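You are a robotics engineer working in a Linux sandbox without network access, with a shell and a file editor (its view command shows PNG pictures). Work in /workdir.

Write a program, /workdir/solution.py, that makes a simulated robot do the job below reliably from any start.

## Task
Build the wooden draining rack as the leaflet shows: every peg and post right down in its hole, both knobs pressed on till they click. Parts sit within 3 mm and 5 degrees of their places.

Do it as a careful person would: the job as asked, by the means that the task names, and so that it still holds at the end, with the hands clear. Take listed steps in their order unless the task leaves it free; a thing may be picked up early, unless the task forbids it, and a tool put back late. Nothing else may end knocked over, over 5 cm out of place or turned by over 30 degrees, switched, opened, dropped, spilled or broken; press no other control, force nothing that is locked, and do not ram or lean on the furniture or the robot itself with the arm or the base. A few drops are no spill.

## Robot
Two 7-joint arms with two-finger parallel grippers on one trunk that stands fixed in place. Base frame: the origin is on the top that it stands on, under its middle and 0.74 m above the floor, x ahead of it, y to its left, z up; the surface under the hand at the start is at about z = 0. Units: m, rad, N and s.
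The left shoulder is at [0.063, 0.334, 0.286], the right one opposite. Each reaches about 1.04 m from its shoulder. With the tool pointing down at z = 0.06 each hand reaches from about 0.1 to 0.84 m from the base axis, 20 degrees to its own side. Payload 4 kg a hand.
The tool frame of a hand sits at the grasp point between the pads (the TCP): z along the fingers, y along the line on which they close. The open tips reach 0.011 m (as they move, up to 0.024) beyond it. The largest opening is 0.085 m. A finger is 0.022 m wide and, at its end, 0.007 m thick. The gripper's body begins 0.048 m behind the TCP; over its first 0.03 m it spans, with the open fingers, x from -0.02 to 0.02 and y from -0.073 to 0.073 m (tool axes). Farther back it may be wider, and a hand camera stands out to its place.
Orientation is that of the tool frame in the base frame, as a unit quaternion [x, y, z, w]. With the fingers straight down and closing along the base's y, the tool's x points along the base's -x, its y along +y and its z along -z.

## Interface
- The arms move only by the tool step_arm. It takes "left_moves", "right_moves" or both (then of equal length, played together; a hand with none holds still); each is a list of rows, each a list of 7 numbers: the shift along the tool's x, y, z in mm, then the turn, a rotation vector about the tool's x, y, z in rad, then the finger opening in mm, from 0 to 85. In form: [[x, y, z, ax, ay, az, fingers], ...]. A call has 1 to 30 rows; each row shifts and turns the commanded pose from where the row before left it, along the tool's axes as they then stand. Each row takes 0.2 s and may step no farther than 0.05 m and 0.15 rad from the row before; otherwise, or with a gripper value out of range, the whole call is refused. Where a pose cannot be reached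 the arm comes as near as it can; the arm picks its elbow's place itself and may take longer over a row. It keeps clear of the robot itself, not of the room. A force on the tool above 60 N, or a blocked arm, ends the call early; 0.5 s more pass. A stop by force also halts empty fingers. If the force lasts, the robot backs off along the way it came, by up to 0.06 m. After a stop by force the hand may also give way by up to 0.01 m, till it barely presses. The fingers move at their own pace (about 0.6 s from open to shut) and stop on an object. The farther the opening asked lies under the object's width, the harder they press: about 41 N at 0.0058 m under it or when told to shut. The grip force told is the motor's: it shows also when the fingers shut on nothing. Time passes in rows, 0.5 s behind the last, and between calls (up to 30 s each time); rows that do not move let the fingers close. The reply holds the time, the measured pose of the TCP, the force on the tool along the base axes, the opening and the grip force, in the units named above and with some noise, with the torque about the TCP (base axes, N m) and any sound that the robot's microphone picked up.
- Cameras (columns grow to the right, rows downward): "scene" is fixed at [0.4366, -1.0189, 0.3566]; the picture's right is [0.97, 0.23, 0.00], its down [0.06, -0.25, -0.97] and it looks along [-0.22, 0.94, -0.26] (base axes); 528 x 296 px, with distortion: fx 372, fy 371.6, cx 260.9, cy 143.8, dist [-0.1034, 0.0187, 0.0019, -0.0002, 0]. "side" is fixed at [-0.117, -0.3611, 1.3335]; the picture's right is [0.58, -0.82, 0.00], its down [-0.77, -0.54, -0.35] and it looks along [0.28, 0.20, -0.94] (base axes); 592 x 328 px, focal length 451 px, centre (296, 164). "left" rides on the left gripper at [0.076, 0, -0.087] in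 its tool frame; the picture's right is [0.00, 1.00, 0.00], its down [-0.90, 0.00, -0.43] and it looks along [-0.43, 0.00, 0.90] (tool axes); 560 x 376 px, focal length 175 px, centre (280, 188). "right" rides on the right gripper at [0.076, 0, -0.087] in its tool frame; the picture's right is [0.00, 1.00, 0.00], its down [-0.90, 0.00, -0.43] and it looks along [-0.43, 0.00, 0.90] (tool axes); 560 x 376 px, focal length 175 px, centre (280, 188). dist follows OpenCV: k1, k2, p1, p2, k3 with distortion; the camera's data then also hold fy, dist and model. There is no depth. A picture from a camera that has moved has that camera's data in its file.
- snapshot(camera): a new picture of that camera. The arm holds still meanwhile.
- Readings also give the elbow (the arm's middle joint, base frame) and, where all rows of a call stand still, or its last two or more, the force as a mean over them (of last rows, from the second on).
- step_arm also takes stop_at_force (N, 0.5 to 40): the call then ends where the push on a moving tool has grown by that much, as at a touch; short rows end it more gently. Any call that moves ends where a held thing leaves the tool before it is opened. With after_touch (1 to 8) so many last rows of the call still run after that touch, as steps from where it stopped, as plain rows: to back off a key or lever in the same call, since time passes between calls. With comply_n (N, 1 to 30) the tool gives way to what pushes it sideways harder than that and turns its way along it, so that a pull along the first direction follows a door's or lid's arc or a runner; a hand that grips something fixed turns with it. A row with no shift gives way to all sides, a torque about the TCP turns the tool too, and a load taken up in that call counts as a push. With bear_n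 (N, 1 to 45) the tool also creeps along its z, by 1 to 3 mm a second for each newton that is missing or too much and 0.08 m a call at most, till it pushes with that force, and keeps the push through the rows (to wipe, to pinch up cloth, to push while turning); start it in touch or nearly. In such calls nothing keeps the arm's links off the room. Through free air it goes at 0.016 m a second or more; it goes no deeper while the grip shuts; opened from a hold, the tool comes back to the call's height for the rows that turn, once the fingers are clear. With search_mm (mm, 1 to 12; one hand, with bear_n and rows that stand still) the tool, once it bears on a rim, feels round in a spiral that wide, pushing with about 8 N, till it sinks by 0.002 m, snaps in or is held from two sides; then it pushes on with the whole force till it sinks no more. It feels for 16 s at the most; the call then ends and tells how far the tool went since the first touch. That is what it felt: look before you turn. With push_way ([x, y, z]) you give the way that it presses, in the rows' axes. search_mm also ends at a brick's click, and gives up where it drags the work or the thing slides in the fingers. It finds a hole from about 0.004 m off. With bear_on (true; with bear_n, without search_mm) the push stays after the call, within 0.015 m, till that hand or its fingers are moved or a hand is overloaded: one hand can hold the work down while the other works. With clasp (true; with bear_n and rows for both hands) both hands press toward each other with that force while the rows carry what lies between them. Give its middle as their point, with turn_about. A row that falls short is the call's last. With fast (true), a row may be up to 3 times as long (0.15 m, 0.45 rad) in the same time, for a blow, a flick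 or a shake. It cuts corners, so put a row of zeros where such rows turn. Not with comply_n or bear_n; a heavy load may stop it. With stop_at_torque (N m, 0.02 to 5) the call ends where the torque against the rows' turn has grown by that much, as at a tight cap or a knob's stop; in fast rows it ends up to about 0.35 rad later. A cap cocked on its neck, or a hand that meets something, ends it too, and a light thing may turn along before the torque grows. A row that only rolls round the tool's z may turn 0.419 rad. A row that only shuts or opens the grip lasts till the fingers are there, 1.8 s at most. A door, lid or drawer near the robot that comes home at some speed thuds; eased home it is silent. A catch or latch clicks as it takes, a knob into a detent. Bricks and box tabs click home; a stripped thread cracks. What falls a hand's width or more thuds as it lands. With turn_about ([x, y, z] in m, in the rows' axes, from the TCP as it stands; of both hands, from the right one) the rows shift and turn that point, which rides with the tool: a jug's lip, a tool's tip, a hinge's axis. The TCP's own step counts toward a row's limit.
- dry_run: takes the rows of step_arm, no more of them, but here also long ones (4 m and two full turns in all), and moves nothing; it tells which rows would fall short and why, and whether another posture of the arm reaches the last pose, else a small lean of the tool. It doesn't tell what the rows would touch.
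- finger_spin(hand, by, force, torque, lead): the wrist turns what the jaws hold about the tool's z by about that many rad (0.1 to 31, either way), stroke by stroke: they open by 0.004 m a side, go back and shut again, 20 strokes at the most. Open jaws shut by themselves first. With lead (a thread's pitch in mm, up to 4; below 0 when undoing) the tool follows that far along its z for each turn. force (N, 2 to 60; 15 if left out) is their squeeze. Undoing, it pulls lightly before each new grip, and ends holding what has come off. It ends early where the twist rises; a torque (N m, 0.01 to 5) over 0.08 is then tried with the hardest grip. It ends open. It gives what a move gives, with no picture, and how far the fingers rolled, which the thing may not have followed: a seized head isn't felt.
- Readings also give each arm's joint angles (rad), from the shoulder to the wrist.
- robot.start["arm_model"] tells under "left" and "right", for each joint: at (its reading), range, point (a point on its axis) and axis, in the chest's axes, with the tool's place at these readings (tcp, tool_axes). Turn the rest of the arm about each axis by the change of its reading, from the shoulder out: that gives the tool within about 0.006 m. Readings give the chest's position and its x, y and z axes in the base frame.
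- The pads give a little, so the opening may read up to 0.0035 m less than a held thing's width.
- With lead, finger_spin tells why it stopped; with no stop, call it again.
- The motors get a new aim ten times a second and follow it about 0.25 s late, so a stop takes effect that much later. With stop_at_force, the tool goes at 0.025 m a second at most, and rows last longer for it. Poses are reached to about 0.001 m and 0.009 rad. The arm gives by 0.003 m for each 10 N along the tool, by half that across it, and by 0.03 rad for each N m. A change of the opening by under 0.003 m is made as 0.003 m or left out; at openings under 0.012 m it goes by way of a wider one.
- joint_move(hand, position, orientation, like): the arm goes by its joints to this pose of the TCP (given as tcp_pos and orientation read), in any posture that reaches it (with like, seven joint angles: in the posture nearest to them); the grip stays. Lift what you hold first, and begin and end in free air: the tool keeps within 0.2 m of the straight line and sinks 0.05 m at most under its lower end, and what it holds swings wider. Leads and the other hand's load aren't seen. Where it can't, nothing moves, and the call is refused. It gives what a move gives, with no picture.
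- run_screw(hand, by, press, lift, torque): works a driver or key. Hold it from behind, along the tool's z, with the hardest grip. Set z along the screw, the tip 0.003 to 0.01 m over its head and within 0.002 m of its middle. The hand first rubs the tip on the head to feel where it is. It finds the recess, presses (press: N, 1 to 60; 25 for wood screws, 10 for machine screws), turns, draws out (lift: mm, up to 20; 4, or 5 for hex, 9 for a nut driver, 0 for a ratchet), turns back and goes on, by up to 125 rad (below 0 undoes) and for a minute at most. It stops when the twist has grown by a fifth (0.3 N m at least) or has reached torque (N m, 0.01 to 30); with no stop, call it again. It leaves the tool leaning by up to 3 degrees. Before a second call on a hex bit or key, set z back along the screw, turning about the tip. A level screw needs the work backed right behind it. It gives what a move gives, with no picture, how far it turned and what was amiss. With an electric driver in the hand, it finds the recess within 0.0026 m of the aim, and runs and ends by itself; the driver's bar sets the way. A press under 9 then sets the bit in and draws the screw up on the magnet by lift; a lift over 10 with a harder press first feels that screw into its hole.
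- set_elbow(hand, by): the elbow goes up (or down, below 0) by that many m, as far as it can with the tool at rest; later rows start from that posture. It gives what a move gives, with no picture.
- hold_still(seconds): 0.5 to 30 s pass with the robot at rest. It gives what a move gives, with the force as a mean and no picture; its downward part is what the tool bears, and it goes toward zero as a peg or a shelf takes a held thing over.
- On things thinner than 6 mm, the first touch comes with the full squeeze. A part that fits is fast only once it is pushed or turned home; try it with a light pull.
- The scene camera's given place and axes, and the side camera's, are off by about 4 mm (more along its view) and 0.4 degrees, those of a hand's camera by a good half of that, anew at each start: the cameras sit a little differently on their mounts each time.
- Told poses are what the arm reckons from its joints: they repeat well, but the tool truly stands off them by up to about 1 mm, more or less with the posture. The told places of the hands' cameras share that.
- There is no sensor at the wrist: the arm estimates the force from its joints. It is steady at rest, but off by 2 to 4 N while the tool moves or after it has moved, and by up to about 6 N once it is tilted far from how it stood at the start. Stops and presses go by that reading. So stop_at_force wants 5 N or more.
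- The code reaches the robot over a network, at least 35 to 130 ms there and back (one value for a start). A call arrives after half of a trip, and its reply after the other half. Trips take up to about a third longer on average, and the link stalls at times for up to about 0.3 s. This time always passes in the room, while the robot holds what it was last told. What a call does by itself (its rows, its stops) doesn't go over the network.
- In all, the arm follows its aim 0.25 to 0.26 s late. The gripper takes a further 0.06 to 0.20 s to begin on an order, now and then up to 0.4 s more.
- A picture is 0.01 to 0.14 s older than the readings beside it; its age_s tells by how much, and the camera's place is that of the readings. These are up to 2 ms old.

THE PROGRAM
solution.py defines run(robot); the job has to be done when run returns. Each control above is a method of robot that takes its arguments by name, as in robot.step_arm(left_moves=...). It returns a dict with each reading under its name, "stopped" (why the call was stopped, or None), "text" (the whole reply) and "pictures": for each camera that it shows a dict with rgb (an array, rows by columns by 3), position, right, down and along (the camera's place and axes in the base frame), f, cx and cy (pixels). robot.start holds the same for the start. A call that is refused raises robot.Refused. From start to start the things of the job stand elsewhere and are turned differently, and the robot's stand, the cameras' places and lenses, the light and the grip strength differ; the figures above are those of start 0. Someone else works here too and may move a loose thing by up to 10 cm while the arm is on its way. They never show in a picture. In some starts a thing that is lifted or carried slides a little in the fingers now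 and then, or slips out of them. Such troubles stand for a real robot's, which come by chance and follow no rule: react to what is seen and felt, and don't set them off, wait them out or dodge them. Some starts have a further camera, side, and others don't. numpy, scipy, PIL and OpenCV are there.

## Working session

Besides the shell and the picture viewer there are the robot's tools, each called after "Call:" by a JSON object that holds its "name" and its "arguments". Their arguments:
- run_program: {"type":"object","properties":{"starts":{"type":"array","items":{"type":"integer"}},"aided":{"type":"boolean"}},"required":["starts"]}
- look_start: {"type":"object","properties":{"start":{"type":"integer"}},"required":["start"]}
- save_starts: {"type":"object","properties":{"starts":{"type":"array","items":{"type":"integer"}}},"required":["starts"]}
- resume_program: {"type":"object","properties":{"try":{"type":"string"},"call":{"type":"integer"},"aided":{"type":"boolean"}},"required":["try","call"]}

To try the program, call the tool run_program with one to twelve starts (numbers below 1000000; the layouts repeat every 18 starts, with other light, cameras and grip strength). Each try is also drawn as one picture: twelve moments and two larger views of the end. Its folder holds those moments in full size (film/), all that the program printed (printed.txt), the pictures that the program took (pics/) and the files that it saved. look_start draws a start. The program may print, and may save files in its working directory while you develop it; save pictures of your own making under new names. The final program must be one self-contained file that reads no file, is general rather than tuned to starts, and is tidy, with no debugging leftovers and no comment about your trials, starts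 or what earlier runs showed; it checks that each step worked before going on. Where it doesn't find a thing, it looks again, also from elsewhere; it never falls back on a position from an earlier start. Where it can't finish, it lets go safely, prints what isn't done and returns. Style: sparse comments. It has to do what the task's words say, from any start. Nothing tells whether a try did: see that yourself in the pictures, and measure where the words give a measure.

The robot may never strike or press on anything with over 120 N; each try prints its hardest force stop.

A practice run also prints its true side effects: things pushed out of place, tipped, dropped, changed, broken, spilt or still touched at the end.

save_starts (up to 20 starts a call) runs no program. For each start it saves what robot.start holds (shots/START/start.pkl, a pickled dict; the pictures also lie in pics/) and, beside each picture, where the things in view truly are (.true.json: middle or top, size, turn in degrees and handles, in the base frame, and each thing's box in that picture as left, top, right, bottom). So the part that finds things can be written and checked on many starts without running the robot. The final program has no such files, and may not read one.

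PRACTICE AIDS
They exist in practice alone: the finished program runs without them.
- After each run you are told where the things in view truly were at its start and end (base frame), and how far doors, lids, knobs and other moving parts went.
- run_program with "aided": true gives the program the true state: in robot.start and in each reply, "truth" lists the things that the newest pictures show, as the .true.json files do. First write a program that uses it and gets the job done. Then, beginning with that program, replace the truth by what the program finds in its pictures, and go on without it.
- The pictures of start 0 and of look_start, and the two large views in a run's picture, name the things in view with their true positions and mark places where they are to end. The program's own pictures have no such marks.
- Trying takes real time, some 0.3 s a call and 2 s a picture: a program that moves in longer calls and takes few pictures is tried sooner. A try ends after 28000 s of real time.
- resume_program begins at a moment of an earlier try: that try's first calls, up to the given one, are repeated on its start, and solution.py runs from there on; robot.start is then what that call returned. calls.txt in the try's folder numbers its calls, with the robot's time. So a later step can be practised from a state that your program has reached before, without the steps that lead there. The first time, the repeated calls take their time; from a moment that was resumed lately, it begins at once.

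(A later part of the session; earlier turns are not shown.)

View /workdir/viz/side_0.png

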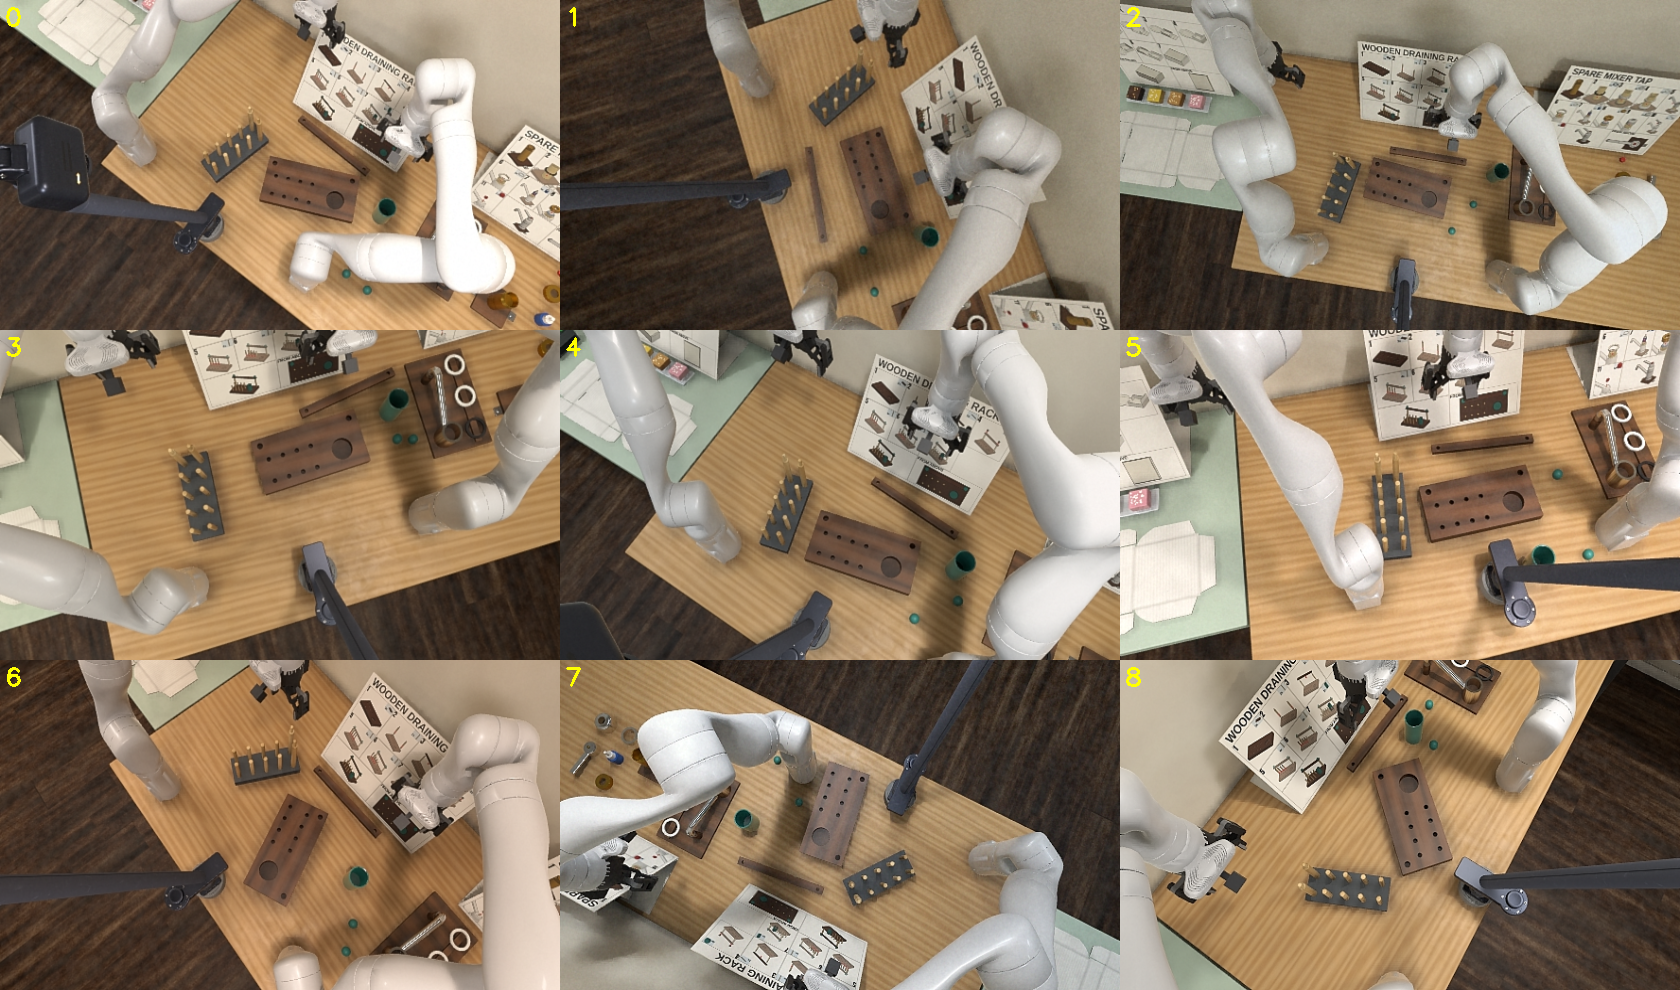

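View /workdir/viz/side_1.png

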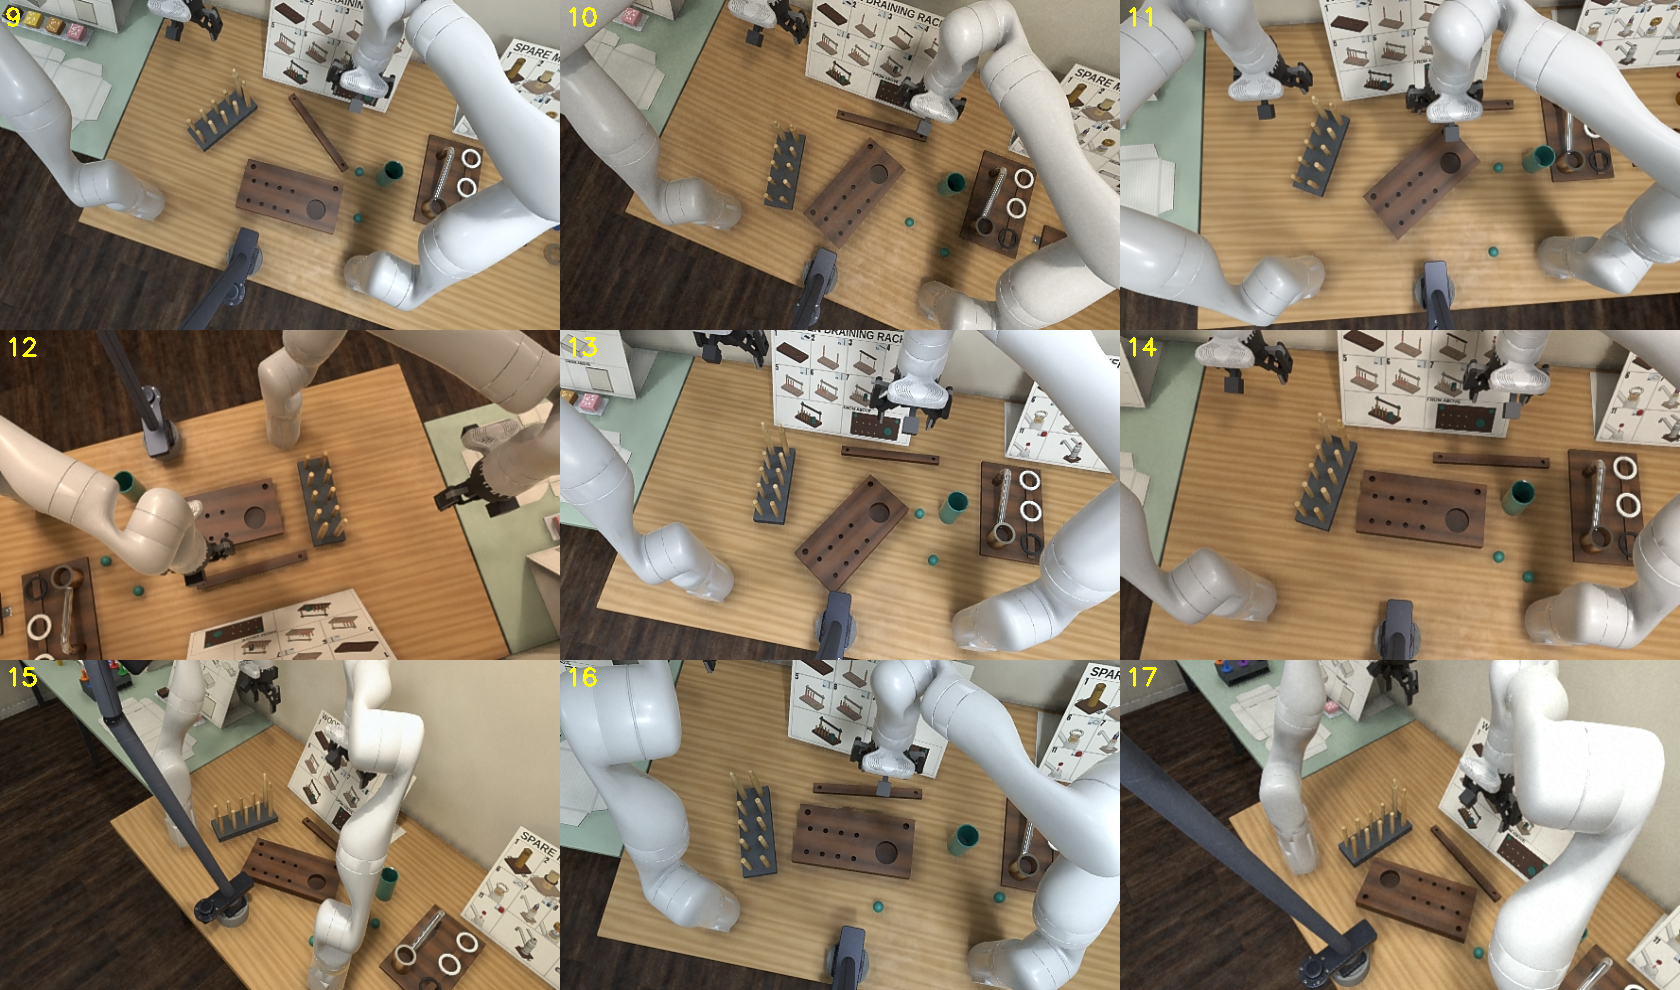

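View /workdir/viz/scene_0.png

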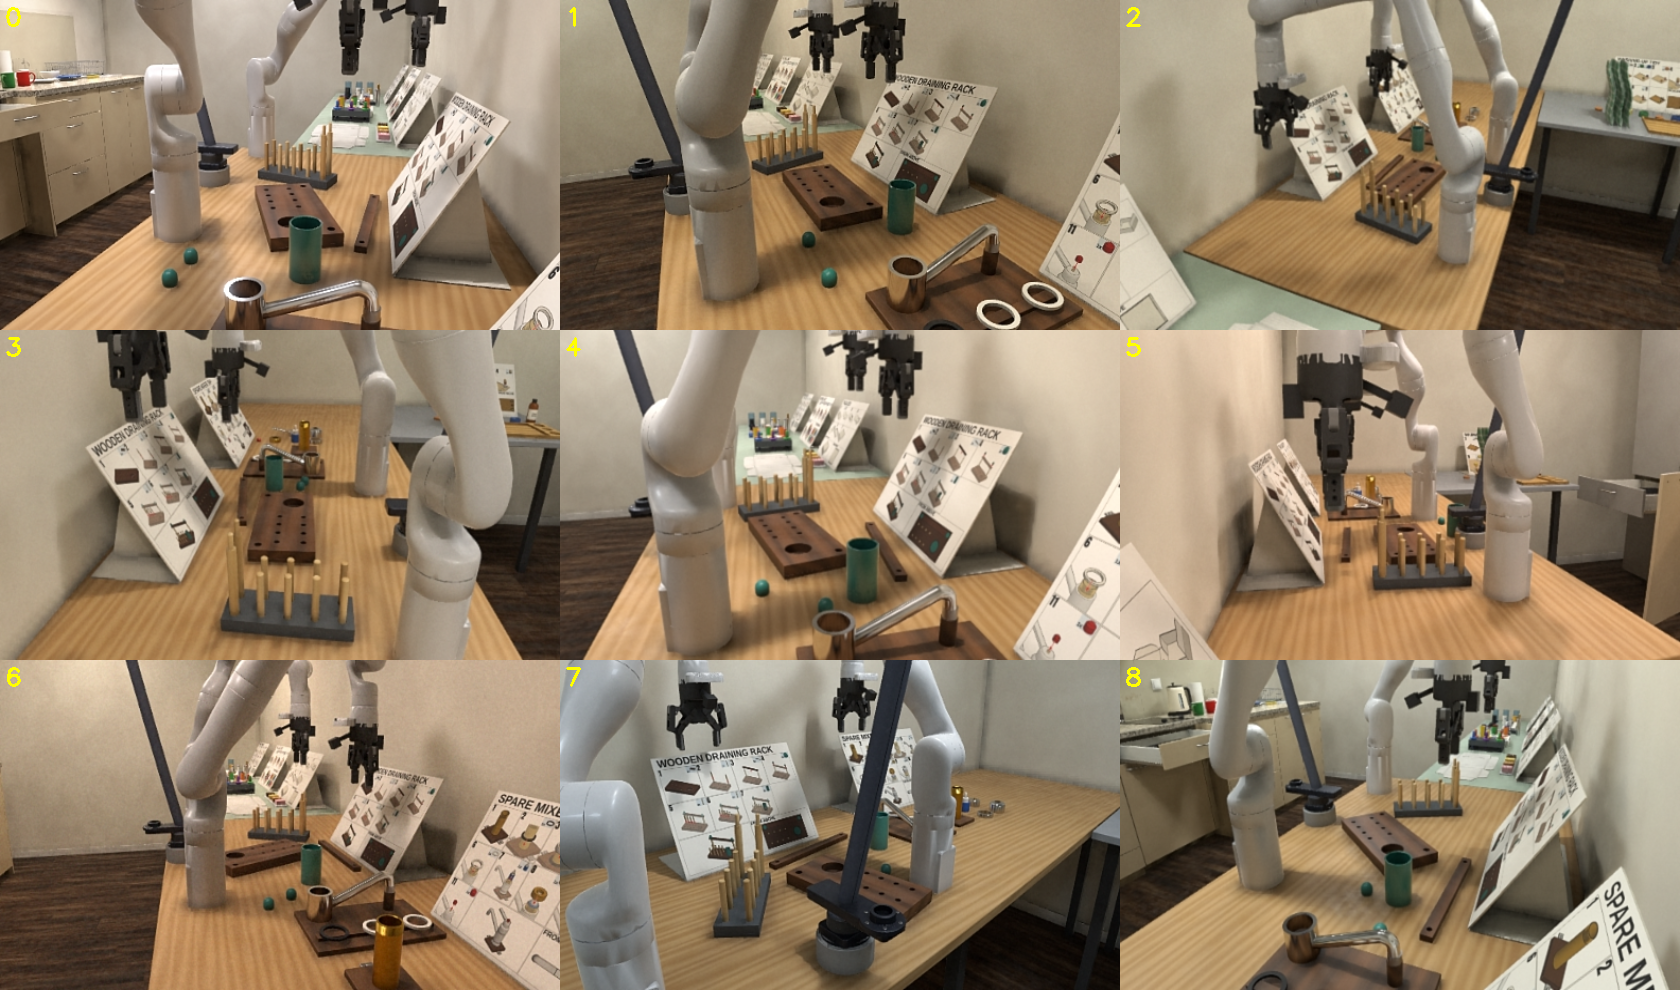

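View /workdir/viz/right_0.png

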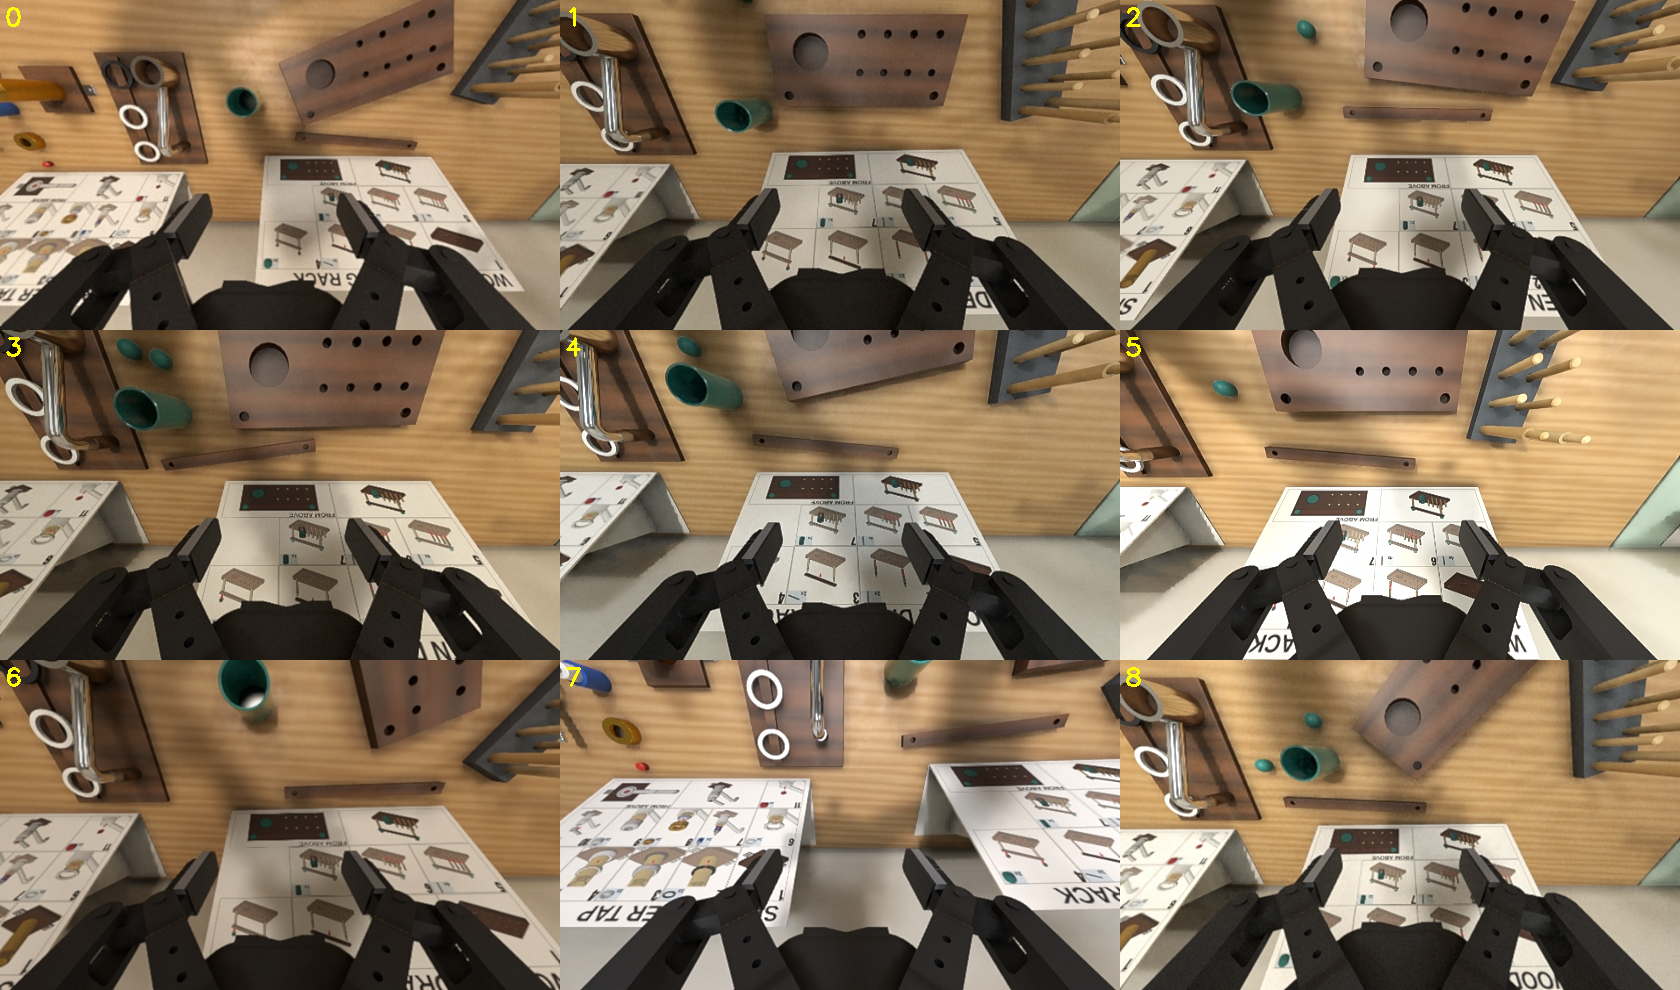

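```bash
cd /workdir; cat > truth.py <<'E'
import json,glob,pickle,numpy as np
def truth(s):
    out={}
    for f in glob.glob(f'shots/{s}/pics/*.true.json'):
        for t in json.load(open(f))['things']:
            out[(t['name'],tuple(t['centre']))]=t
    return list(out.values())
if __name__=='__main__':
  for s in range(18):
    T=truth(s)
    d=pickle.load(open(f'shots/{s}/start.pkl','rb'))
    print(s,'L',d['left_tcp_pos'],'R',d['right_tcp_pos'],'sh',d['arm_model']['left']['point'][0],d['arm_model']['right']['point'][0],d['chest position'], list(d['pictures']), d['pictures']['right']['f'],d['pictures']['right']['rgb'].shape)
    pegs=[t for t in T if t['name']=='plate peg']
    print('   pegs',len(pegs),np.mean([t['centre'] for t in pegs],0).round(3),pegs[0]['yaw'],pegs[0]['size'])
    for t in T:
        if t['name']!='plate peg': print('  ',t['name'],t['centre'],t['size'],t['yaw'],end=';')
    print()
E
python3 truth.py
```

```text
0 L [0.5432, -0.0235, 0.3352] R [0.4006, -0.368, 0.3328] sh [0.06, 0.33, -0.1283] [0.06, -0.33, -0.1283] [-0.0001, -0.0001, 0.2857] ['scene', 'right', 'left', 'side'] 175.0 (376, 560, 3)
   pegs 8 [0.214 0.078 0.056] -106.0 [0.012, 0.012, 0.095]
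   rack base [0.276, -0.2, 0.015] [0.3, 0.144, 0.03] -68.0;   rail post [0.316, 0.026, 0.089] [0.016, 0.016, 0.161] -106.0;   rail post [0.328, 0.07, 0.089] [0.016, 0.016, 0.161] -106.0;   cloth rail [0.446, -0.182, 0.007] [0.292, 0.024, 0.014] 85.0;   cutlery pot [0.342, -0.429, 0.048] [0.055, 0.055, 0.095] -92.0;   rail knob [0.132, -0.431, 0.013] [0.024, 0.023, 0.025] -11.0;   rail knob [0.13, -0.506, 0.013] [0.024, 0.023, 0.025] -84.0;   rack leaflet [0.588, -0.193, 0.133] [0.42, 0.193, 0.265] -91.0;
1 L [0.4188, 0.1892, 0.2807] R [0.4418, -0.1267, 0.2832] sh [0.06, 0.33, -0.1283] [0.06, -0.33, -0.1283] [0.0001, 0.0, 0.2857] ['scene', 'right', 'left', 'side'] 175.0 (376, 560, 3)
   pegs 8 [0.288 0.193 0.056] -69.0 [0.012, 0.012, 0.095]
   rack base [0.323, -0.09, 0.015] [0.3, 0.144, 0.03] -90.0;   rail post [0.402, 0.212, 0.089] [0.016, 0.016, 0.161] -69.0;   rail post [0.386, 0.254, 0.089] [0.016, 0.016, 0.161] -69.0;   cloth rail [0.127, -0.064, 0.007] [0.292, 0.024, 0.014] -99.0;   cutlery pot [0.407, -0.29, 0.048] [0.055, 0.055, 0.095] -175.0;   rail knob [0.215, -0.272, 0.013] [0.024, 0.023, 0.025] 31.0;   rail knob [0.207, -0.395, 0.013] [0.024, 0.023, 0.025] 158.0;   rack leaflet [0.599, -0.066, 0.133] [0.42, 0.193, 0.265] -89.0;
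2 L [0.515, 0.4342, 0.2793] R [0.4553, -0.0671, 0.2857] sh [0.06, 0.33, -0.1283] [0.06, -0.33, -0.1283] [0.0, -0.0002, 0.2859] ['scene', 'right', 'left', 'side'] 175.0 (376, 560, 3)
   pegs 8 [0.241 0.28  0.056] -101.0 [0.012, 0.012, 0.095]
   rack base [0.3, 0.028, 0.015] [0.3, 0.144, 0.03] -97.0;   rail post [0.347, 0.237, 0.089] [0.016, 0.016, 0.161] -101.0;   rail post [0.356, 0.281, 0.089] [0.016, 0.016, 0.161] -101.0;   cloth rail [0.425, -0.033, 0.007] [0.292, 0.024, 0.014] -91.0;   cutlery pot [0.391, -0.286, 0.048] [0.055, 0.055, 0.095] 116.0;   rail knob [0.177, -0.15, 0.013] [0.024, 0.023, 0.025] -140.0;   rail knob [0.277, -0.219, 0.013] [0.024, 0.023, 0.025] 14.0;   rack leaflet [0.624, 0.031, 0.133] [0.42, 0.193, 0.265] -90.0;
3 L [0.471, 0.2708, 0.3555] R [0.439, -0.1376, 0.2585] sh [0.06, 0.33, -0.1283] [0.06, -0.33, -0.1283] [0.0002, -0.0001, 0.2859] ['scene', 'right', 'left', 'side'] 175.0 (376, 560, 3)
   pegs 8 [0.25  0.251 0.056] -92.0 [0.012, 0.012, 0.095]
   rack base [0.302, -0.07, 0.015] [0.3, 0.144, 0.03] -89.0;   rail post [0.361, 0.225, 0.089] [0.016, 0.016, 0.161] -92.0;   rail post [0.363, 0.27, 0.089] [0.016, 0.016, 0.161] -92.0;   cloth rail [0.431, -0.219, 0.007] [0.292, 0.024, 0.014] -82.0;   cutlery pot [0.35, -0.318, 0.048] [0.055, 0.055, 0.095] 175.0;   rail knob [0.271, -0.316, 0.013] [0.024, 0.023, 0.025] 96.0;   rail knob [0.258, -0.358, 0.013] [0.024, 0.023, 0.025] 0.0;   rack leaflet [0.587, -0.04, 0.133] [0.42, 0.193, 0.265] -90.0;
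4 L [0.4656, 0.2808, 0.3348] R [0.4553, -0.066, 0.2896] sh [0.06, 0.33, -0.1283] [0.06, -0.33, -0.1283] [0.0001, 0.0001, 0.2858] ['scene', 'right', 'left', 'side'] 175.0 (376, 560, 3)
   pegs 8 [0.204 0.219 0.056] -78.0 [0.012, 0.012, 0.095]
   rack base [0.238, -0.025, 0.015] [0.3, 0.144, 0.03] -78.0;   rail post [0.319, 0.221, 0.089] [0.016, 0.016, 0.161] -78.0;   rail post [0.309, 0.265, 0.089] [0.016, 0.016, 0.161] -78.0;   cloth rail [0.428, -0.094, 0.007] [0.292, 0.024, 0.014] 84.0;   cutlery pot [0.326, -0.272, 0.048] [0.055, 0.055, 0.095] 132.0;   rail knob [0.156, -0.224, 0.013] [0.024, 0.023, 0.025] -62.0;   rail knob [0.254, -0.308, 0.013] [0.024, 0.023, 0.025] 55.0;   rack leaflet [0.587, -0.04, 0.133] [0.42, 0.193, 0.265] -90.0;
5 L [0.433, 0.5956, 0.2697] R [0.3724, 0.0508, 0.2687] sh [0.06, 0.33, -0.1283] [0.06, -0.33, -0.1283] [-0.0001, 0.0001, 0.2858] ['scene', 'right', 'left', 'side'] 175.0 (376, 560, 3)
   pegs 8 [0.199 0.233 0.056] -96.0 [0.012, 0.012, 0.095]
   rack base [0.203, -0.006, 0.015] [0.3, 0.144, 0.03] -90.0;   rail post [0.308, 0.199, 0.089] [0.016, 0.016, 0.161] -96.0;   rail post [0.313, 0.244, 0.089] [0.016, 0.016, 0.161] -96.0;   cloth rail [0.368, -0.065, 0.007] [0.292, 0.024, 0.014] 84.0;   cutlery pot [0.019, -0.094, 0.048] [0.055, 0.055, 0.095] 105.0;   rail knob [0.237, -0.241, 0.013] [0.024, 0.023, 0.025] 124.0;   rail knob [0.018, -0.241, 0.013] [0.024, 0.023, 0.025] -47.0;   rack leaflet [0.537, 0.01, 0.133] [0.42, 0.193, 0.265] -90.0;
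6 L [0.4293, 0.164, 0.2757] R [0.4899, -0.2361, 0.2509] sh [0.06, 0.33, -0.1283] [0.06, -0.33, -0.1283] [0.0001, 0.0001, 0.2858] ['scene', 'right', 'left', 'side'] 175.0 (376, 560, 3)
   pegs 8 [0.335 0.186 0.056] -117.0 [0.012, 0.012, 0.095]
   rack base [0.244, -0.076, 0.015] [0.3, 0.144, 0.03] -156.0;   rail post [0.425, 0.114, 0.089] [0.016, 0.016, 0.161] -117.0;   rail post [0.446, 0.154, 0.089] [0.016, 0.016, 0.161] -117.0;   cloth rail [0.489, -0.081, 0.007] [0.292, 0.024, 0.014] 92.0;   cutlery pot [0.339, -0.273, 0.048] [0.055, 0.055, 0.095] -109.0;   rail knob [0.261, -0.361, 0.013] [0.024, 0.023, 0.025] -137.0;   rail knob [0.197, -0.401, 0.013] [0.024, 0.023, 0.025] -143.0;   rack leaflet [0.627, -0.119, 0.133] [0.42, 0.193, 0.265] -89.0;
7 L [0.5432, -0.0086, 0.2949] R [0.5054, -0.5049, 0.3025] sh [0.06, 0.33, -0.1283] [0.06, -0.33, -0.1283] [0.0, 0.0001, 0.2858] ['scene', 'right', 'left', 'side'] 175.0 (376, 560, 3)
   pegs 8 [0.24  0.059 0.056] -129.0 [0.012, 0.012, 0.095]
   rack base [0.142, -0.168, 0.015] [0.3, 0.144, 0.03] 8.0;   rail post [0.313, -0.029, 0.089] [0.016, 0.016, 0.161] -129.0;   rail post [0.341, 0.006, 0.089] [0.016, 0.016, 0.161] -129.0;   cloth rail [0.392, -0.242, 0.007] [0.292, 0.024, 0.014] -83.0;   cutlery pot [0.291, -0.407, 0.048] [0.055, 0.055, 0.095] 179.0;   rail knob [0.163, -0.293, 0.013] [0.024, 0.023, 0.025] -88.0;   rail knob [0.073, -0.421, 0.013] [0.024, 0.023, 0.025] -2.0;   rack leaflet [0.548, -0.111, 0.133] [0.42, 0.193, 0.265] -88.0;
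8 L [0.4583, 0.2922, 0.3199] R [0.4368, -0.1438, 0.2679] sh [0.06, 0.33, -0.1283] [0.06, -0.33, -0.1283] [0.0, 0.0003, 0.286] ['scene', 'right', 'left', 'side'] 175.0 (376, 560, 3)
   pegs 8 [0.273 0.18  0.056] -65.0 [0.012, 0.012, 0.095]
   rack base [0.253, -0.07, 0.015] [0.3, 0.144, 0.03] -41.0;   rail post [0.384, 0.206, 0.089] [0.016, 0.016, 0.161] -65.0;   rail post [0.366, 0.247, 0.089] [0.016, 0.016, 0.161] -65.0;   cloth rail [0.473, -0.236, 0.007] [0.292, 0.024, 0.014] 87.0;   cutlery pot [0.377, -0.286, 0.048] [0.055, 0.055, 0.095] 72.0;   rail knob [0.306, -0.289, 0.013] [0.024, 0.023, 0.025] -45.0;   rail knob [0.386, -0.397, 0.013] [0.024, 0.023, 0.025] 158.0;   rack leaflet [0.623, -0.116, 0.133] [0.42, 0.193, 0.265] -89.0;
9 L [0.4769, 0.2614, 0.2657] R [0.4295, -0.1636, 0.276] sh [0.06, 0.33, -0.1283] [0.06, -0.33, -0.1283] [-0.0, 0.0002, 0.2859] ['scene', 'right', 'left', 'side'] 175.0 (376, 560, 3)
   pegs 8 [0.348 0.211 0.056] -123.0 [0.012, 0.012, 0.095]
   rack base [0.202, -0.075, 0.015] [0.3, 0.144, 0.03] -88.0;   rail post [0.43, 0.131, 0.089] [0.016, 0.016, 0.161] -123.0;   rail post [0.455, 0.168, 0.089] [0.016, 0.016, 0.161] -123.0;   cloth rail [0.416, -0.105, 0.007] [0.292, 0.024, 0.014] -128.0;   cutlery pot [0.341, -0.341, 0.048] [0.055, 0.055, 0.095] -5.0;   rail knob [0.201, -0.288, 0.013] [0.024, 0.023, 0.025] -114.0;   rail knob [0.334, -0.261, 0.013] [0.024, 0.023, 0.025] -98.0;   peg holder [0.367, 0.198, 0.012] [0.084, 0.22, 0.024] -123.0;
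10 L [0.471, 0.271, 0.3253] R [0.4487, -0.1024, 0.2706] sh [0.06, 0.33, -0.1283] [0.06, -0.33, -0.1283] [0.0, -0.0, 0.2859] ['scene', 'right', 'left', 'side'] 175.0 (376, 560, 3)
   pegs 8 [0.212 0.204 0.056] -79.0 [0.012, 0.012, 0.095]
   rack base [0.25, -0.014, 0.015] [0.3, 0.144, 0.03] -21.0;   rail post [0.326, 0.204, 0.089] [0.016, 0.016, 0.161] -79.0;   rail post [0.317, 0.248, 0.089] [0.016, 0.016, 0.161] -79.0;   cloth rail [0.467, -0.024, 0.007] [0.292, 0.024, 0.014] -84.0;   cutlery pot [0.364, -0.271, 0.048] [0.055, 0.055, 0.095] -166.0;   rail knob [0.229, -0.196, 0.013] [0.024, 0.023, 0.025] 61.0;   rail knob [0.188, -0.321, 0.013] [0.024, 0.023, 0.025] -30.0;   rack leaflet [0.631, 0.057, 0.133] [0.42, 0.193, 0.265] -89.0;
11 L [0.4447, 0.3121, 0.2526] R [0.3754, -0.0236, 0.2789] sh [0.06, 0.33, -0.1283] [0.06, -0.33, -0.1283] [0.0, 0.0, 0.2859] ['scene', 'right', 'left', 'side'] 175.0 (376, 560, 3)
   pegs 8 [0.345 0.289 0.056] -113.0 [0.012, 0.012, 0.095]
   rack base [0.274, 0.01, 0.015] [0.3, 0.144, 0.03] -53.0;   rail post [0.44, 0.225, 0.089] [0.016, 0.016, 0.161] -113.0;   rail post [0.458, 0.267, 0.089] [0.016, 0.016, 0.161] -113.0;   cloth rail [0.467, -0.122, 0.007] [0.292, 0.024, 0.014] -92.0;   cutlery pot [0.298, -0.301, 0.048] [0.055, 0.055, 0.095] -13.0;   rail knob [0.292, -0.204, 0.013] [0.024, 0.023, 0.025] -59.0;   rail knob [0.08, -0.166, 0.013] [0.024, 0.023, 0.025] 91.0;   peg holder [0.366, 0.281, 0.012] [0.084, 0.22, 0.024] -113.0;
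12 L [0.409, 0.5879, 0.3186] R [0.37, 0.0687, 0.2265] sh [0.06, 0.33, -0.1283] [0.06, -0.33, -0.1283] [0.0, -0.0001, 0.2858] ['scene', 'right', 'left', 'side'] 175.0 (376, 560, 3)
   pegs 8 [0.248 0.378 0.056] -95.0 [0.012, 0.012, 0.095]
   rack base [0.246, 0.111, 0.015] [0.3, 0.144, 0.03] 87.0;   rail post [0.359, 0.346, 0.089] [0.016, 0.016, 0.161] -95.0;   rail post [0.363, 0.391, 0.089] [0.016, 0.016, 0.161] -95.0;   cloth rail [0.388, 0.155, 0.007] [0.292, 0.024, 0.014] -91.0;   cutlery pot [0.113, -0.102, 0.048] [0.055, 0.055, 0.095] 137.0;   rail knob [0.36, -0.135, 0.013] [0.024, 0.023, 0.025] 40.0;   rail knob [0.268, -0.204, 0.013] [0.024, 0.023, 0.025] -104.0;   rack leaflet [0.591, 0.18, 0.133] [0.42, 0.193, 0.265] -91.0;
13 L [0.4585, 0.2915, 0.3457] R [0.3675, -0.08, 0.3548] sh [0.06, 0.33, -0.1283] [0.06, -0.33, -0.1283] [-0.0, -0.0001, 0.2858] ['scene', 'right', 'left', 'side'] 175.0 (376, 560, 3)
   pegs 8 [0.318 0.236 0.056] -86.0 [0.012, 0.012, 0.095]
   rack base [0.243, -0.004, 0.015] [0.3, 0.144, 0.03] -34.0;   rail post [0.432, 0.221, 0.089] [0.016, 0.016, 0.161] -86.0;   rail post [0.428, 0.266, 0.089] [0.016, 0.016, 0.161] -86.0;   cloth rail [0.487, -0.079, 0.007] [0.292, 0.024, 0.014] -87.0;   cutlery pot [0.34, -0.262, 0.048] [0.055, 0.055, 0.095] 14.0;   rail knob [0.326, -0.181, 0.013] [0.024, 0.023, 0.025] -158.0;   rail knob [0.207, -0.226, 0.013] [0.024, 0.023, 0.025] -71.0;   peg holder [0.34, 0.237, 0.012] [0.084, 0.22, 0.024] -86.0;
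14 L [0.4489, 0.3065, 0.2638] R [0.4301, -0.1636, 0.2779] sh [0.06, 0.33, -0.1283] [0.06, -0.33, -0.1283] [-0.0001, 0.0001, 0.2859] ['scene', 'right', 'left', 'side'] 175.0 (376, 560, 3)
   pegs 8 [0.313 0.204 0.056] -102.0 [0.012, 0.012, 0.095]
   rack base [0.286, -0.037, 0.015] [0.3, 0.144, 0.03] -93.0;   rail post [0.418, 0.158, 0.089] [0.016, 0.016, 0.161] -102.0;   rail post [0.428, 0.202, 0.089] [0.016, 0.016, 0.161] -102.0;   cloth rail [0.42, -0.204, 0.007] [0.292, 0.024, 0.014] 91.0;   cutlery pot [0.316, -0.259, 0.048] [0.055, 0.055, 0.095] -125.0;   rail knob [0.191, -0.223, 0.013] [0.024, 0.023, 0.025] 82.0;   rail knob [0.152, -0.292, 0.013] [0.024, 0.023, 0.025] 177.0;   rack leaflet [0.581, -0.031, 0.133] [0.42, 0.193, 0.265] -91.0;
15 L [0.4993, 0.4102, 0.2584] R [0.3647, -0.0884, 0.3531] sh [0.06, 0.33, -0.1283] [0.06, -0.33, -0.1283] [-0.0, 0.0002, 0.286] ['scene', 'right', 'left', 'side'] 175.0 (376, 560, 3)
   pegs 8 [0.222 0.241 0.056] -108.0 [0.012, 0.012, 0.095]
   rack base [0.224, -0.028, 0.015] [0.3, 0.144, 0.03] -63.0;   rail post [0.322, 0.185, 0.089] [0.016, 0.016, 0.161] -108.0;   rail post [0.336, 0.227, 0.089] [0.016, 0.016, 0.161] -108.0;   cloth rail [0.399, -0.046, 0.007] [0.292, 0.024, 0.014] -92.0;   cutlery pot [0.382, -0.27, 0.048] [0.055, 0.055, 0.095] 122.0;   rail knob [0.282, -0.317, 0.013] [0.024, 0.023, 0.025] -78.0;   rail knob [0.111, -0.23, 0.013] [0.024, 0.023, 0.025] 162.0;   rack leaflet [0.551, 0.04, 0.133] [0.42, 0.193, 0.265] -95.0;
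16 L [0.4722, 0.4129, 0.3558] R [0.3768, -0.0094, 0.2481] sh [0.06, 0.33, -0.1283] [0.06, -0.33, -0.1283] [-0.0001, 0.0001, 0.2857] ['scene', 'right', 'left', 'side'] 175.0 (376, 560, 3)
   pegs 8 [0.24  0.28  0.056] -72.0 [0.012, 0.012, 0.095]
   rack base [0.281, 0.034, 0.015] [0.3, 0.144, 0.03] -88.0;   rail post [0.354, 0.294, 0.089] [0.016, 0.016, 0.161] -72.0;   rail post [0.339, 0.337, 0.089] [0.016, 0.016, 0.161] -72.0;   cloth rail [0.419, 0.02, 0.007] [0.292, 0.024, 0.014] 97.0;   cutlery pot [0.322, -0.233, 0.048] [0.055, 0.055, 0.095] -157.0;   rail knob [0.137, -0.053, 0.013] [0.024, 0.023, 0.025] 86.0;   rail knob [0.214, -0.347, 0.013] [0.024, 0.023, 0.025] 116.0;   rack leaflet [0.604, 0.045, 0.133] [0.42, 0.193, 0.265] -96.0;
17 L [0.4774, 0.406, 0.3174] R [0.3741, -0.0385, 0.298] sh [0.06, 0.33, -0.1283] [0.06, -0.33, -0.1283] [0.0, 0.0002, 0.2858] ['scene', 'right', 'left', 'side'] 175.0 (376, 560, 3)
   pegs 8 [0.248 0.255 0.056] -90.0 [0.012, 0.012, 0.095]
   rack base [0.238, 0.025, 0.015] [0.3, 0.144, 0.03] 122.0;   rail post [0.36, 0.231, 0.089] [0.016, 0.016, 0.161] -90.0;   rail post [0.361, 0.276, 0.089] [0.016, 0.016, 0.161] -90.0;   cloth rail [0.422, 0.029, 0.007] [0.292, 0.024, 0.014] 86.0;   cutlery pot [0.448, -0.301, 0.048] [0.055, 0.055, 0.095] 78.0;   rail knob [0.355, -0.21, 0.013] [0.024, 0.023, 0.025] -92.0;   rail knob [0.265, -0.181, 0.013] [0.024, 0.023, 0.025] -175.0;   rack leaflet [0.605, 0.02, 0.133] [0.42, 0.193, 0.265] -88.0;
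```

Call:
{"name": "look_start", "arguments": {"start": 5}}

```text
clock: 0.0
left_tcp_pos: [0.433, 0.5956, 0.2697]
left_orientation: [0.0, 1.0, 0.0, 0.0]
left_wrist_force: [0.0, 0.0, 0.0]
left_moment: [0.0, 0.0, 0.0]
left_finger_gap: 0.0853
left_gripper_force: 0.2
left_joint angles: [-0.354, 0.394, 0.393, 1.506, -0.155, 1.271, -2.375]
left_elbow: [0.212, 0.3921, 0.673]
right_tcp_pos: [0.3724, 0.0508, 0.2687]
right_orientation: [-0.001, 1.0, 0.0, 0.0]
right_wrist_force: [0.0, 0.0, 0.0]
right_moment: [0.0, 0.0, 0.0]
right_finger_gap: 0.0853
right_gripper_force: 0.2
right_joint angles: [0.892, 0.466, 0.017, 1.372, -0.009, 1.304, 2.269]
right_elbow: [0.183, -0.1859, 0.6619]
chest position: [-0.0001, 0.0001, 0.2858]
chest axes: [[1.0, 0.0004, 0.0], [-0.0004, 1.0, 0.0], [0.0, 0.0, 1.0]]
pictures: runs/002_start5/pics/000_scene.png, runs/002_start5/pics/000_right.png, runs/002_start5/pics/000_left.png, runs/002_start5/pics/000_side.png
```

View /workdir/runs/002_start5/pics/000_right.png

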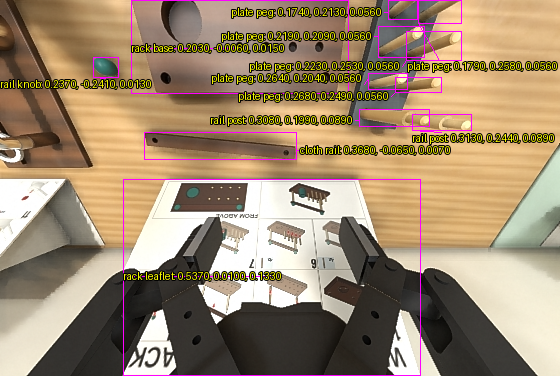

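```bash
cd /workdir; python3 -c "
import cv2,numpy as np
im=cv2.imread('shots/7/pics/000_scene.png')
cv2.imwrite('viz/a.png',cv2.resize(im[50:220,70:260],None,fx=6,fy=6,interpolation=cv2.INTER_CUBIC))
"
```

```text
(no output)
```

View /workdir/viz/a.png

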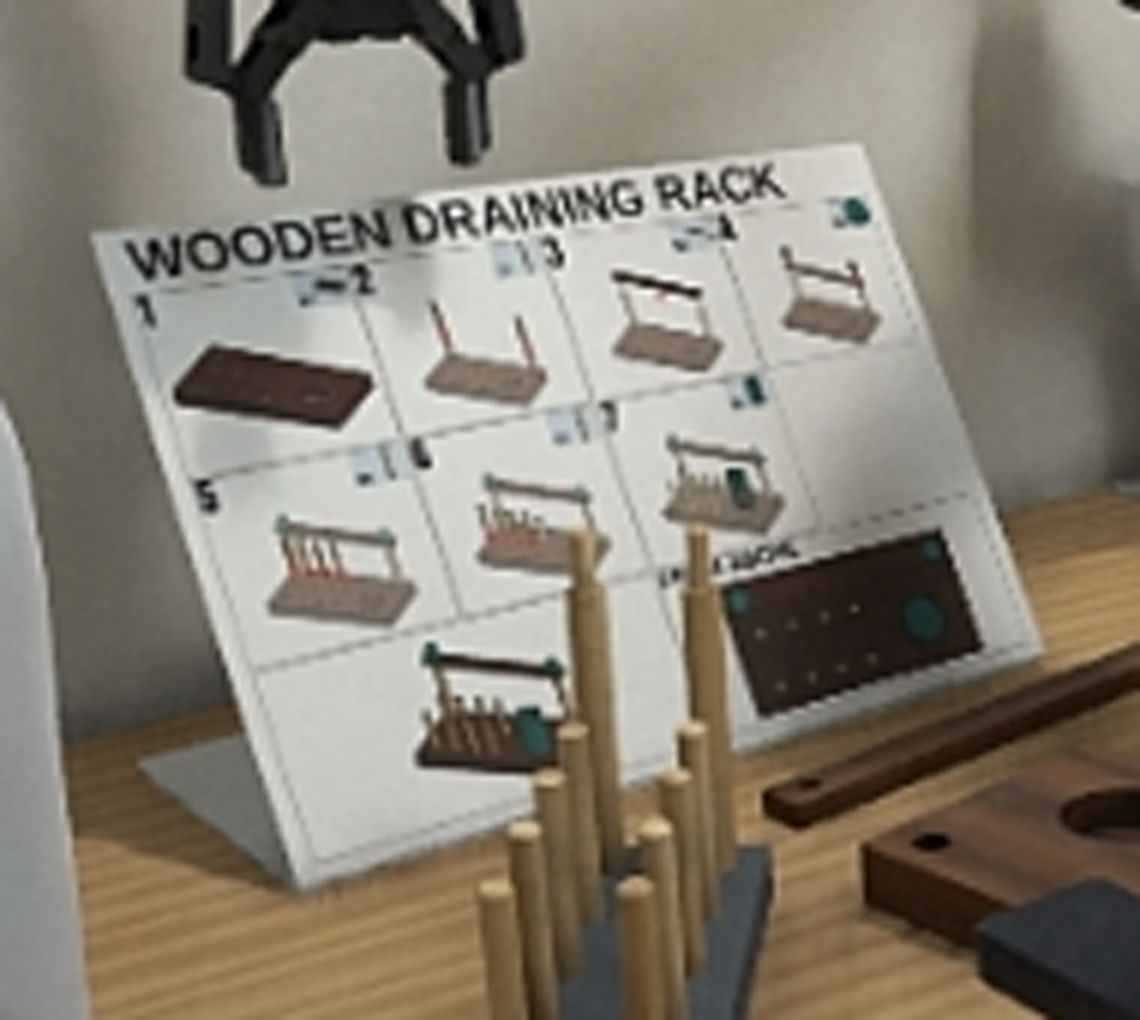

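```bash
cd /workdir; cat > lib0.py <<'E'
import numpy as np, cv2, json, pickle, time
from scipy.spatial.transform import Rotation as Rot
CAM=np.array([0.076,0,-0.087])
def down(yaw=0.0,tilt=0.0):
    R=np.array([[-1,0,0],[0,1,0],[0,0,-1.0]])
    return Rot.from_euler('z',yaw).as_matrix()@Rot.from_euler('y',-tilt).as_matrix()@R
class Arm:
    def __init__(s,robot,name):
        s.robot,s.name=robot,name; s.take(robot.start); s.p,s.R=s.mp.copy(),s.mR.copy(); s.g=85
    def take(s,r):
        n=s.name; s.r=r; s.mp=np.array(r[n+'_tcp_pos']); s.mR=Rot.from_quat(r[n+'_orientation']).as_matrix()
        s.F=np.array(r[n+'_wrist_force']); s.gap=r[n+'_finger_gap']
    def rows(s,p,R,g,step):
        rv=Rot.from_matrix(s.R.T@R).as_rotvec(); n=int(max(1,np.ceil(np.linalg.norm(p-s.p)/step),np.ceil(np.linalg.norm(rv)/0.14)))
        out=[];Rc=s.R
        for i in range(n):
            out.append([*(Rc.T@(p-s.p)/n*1000),*(rv/n),g]); Rc=Rc@Rot.from_rotvec(rv/n).as_matrix()
        return [[float(v) for v in r] for r in out]
    def go(s,p=None,R=None,g=None,step=0.045,pad=0,**kw):
        p=s.p if p is None else np.array(p,float); R=s.R if R is None else R; g=s.g if g is None else g
        rows=s.rows(p,R,g,step)+[[0,0,0,0,0,0,g]]*pad
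        for i in range(0,len(rows),30):
            r=s.robot.step_arm(**{s.name+'_moves':rows[i:i+30]},**kw)
        s.take(r); s.p,s.R,s.g=p,R,g
        if r['stopped']: s.p,s.R=s.mp.copy(),s.mR.copy()
        print(s.name,'t=%.1f'%r['clock'],'to',p.round(4),'err',((s.mp-p)*1000).round(1),'rot',Rot.from_matrix(s.mR@R.T).as_rotvec().round(4),'F',s.F,'gap',s.gap,r[s.name+'_gripper_force'],'stop',r['stopped'],list(r['pictures']))
        return r
    def snap(s):
        r=s.robot.snapshot(camera=s.name); return r['pictures'][s.name]
    def cam_at(s,c,R,**kw): return s.go(np.array(c)-R@CAM,R,**kw)
E
cat > exp1.py <<'E'
def run(robot):
    A=Arm(robot,'right')
    R=down(0,np.radians(35))
    r=A.cam_at([0.36,0.01,0.27],R); print(r['text']); print({k:v for k,v in r.items() if k not in('text','pictures')})
    A.snap()
    for y in (0.11,0.01,-0.09):
        A.cam_at([0.415,y,0.32],R); A.snap()
    R=down(0,np.radians(45))
    for y in (-0.09,0.01,0.11):
        A.cam_at([0.415,y,0.235],R); A.snap()
    R=down(0,0)
    A.go([0.40,0.11,0.28],R)
    A.cam_at([0.18,0.0,0.33],R); A.snap()
    A.cam_at([0.18,0.0,0.20],R); A.snap()
    A.cam_at([0.18,-0.09,0.16],R); A.snap()
    A.cam_at([0.21,-0.241,0.16],R); A.snap()
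    A.cam_at([0.21,-0.241,0.33],R)
    A.cam_at([0.22,0.22,0.33],R); A.snap()
E
cat lib0.py exp1.py > solution.py
```

```text
(no output)
```

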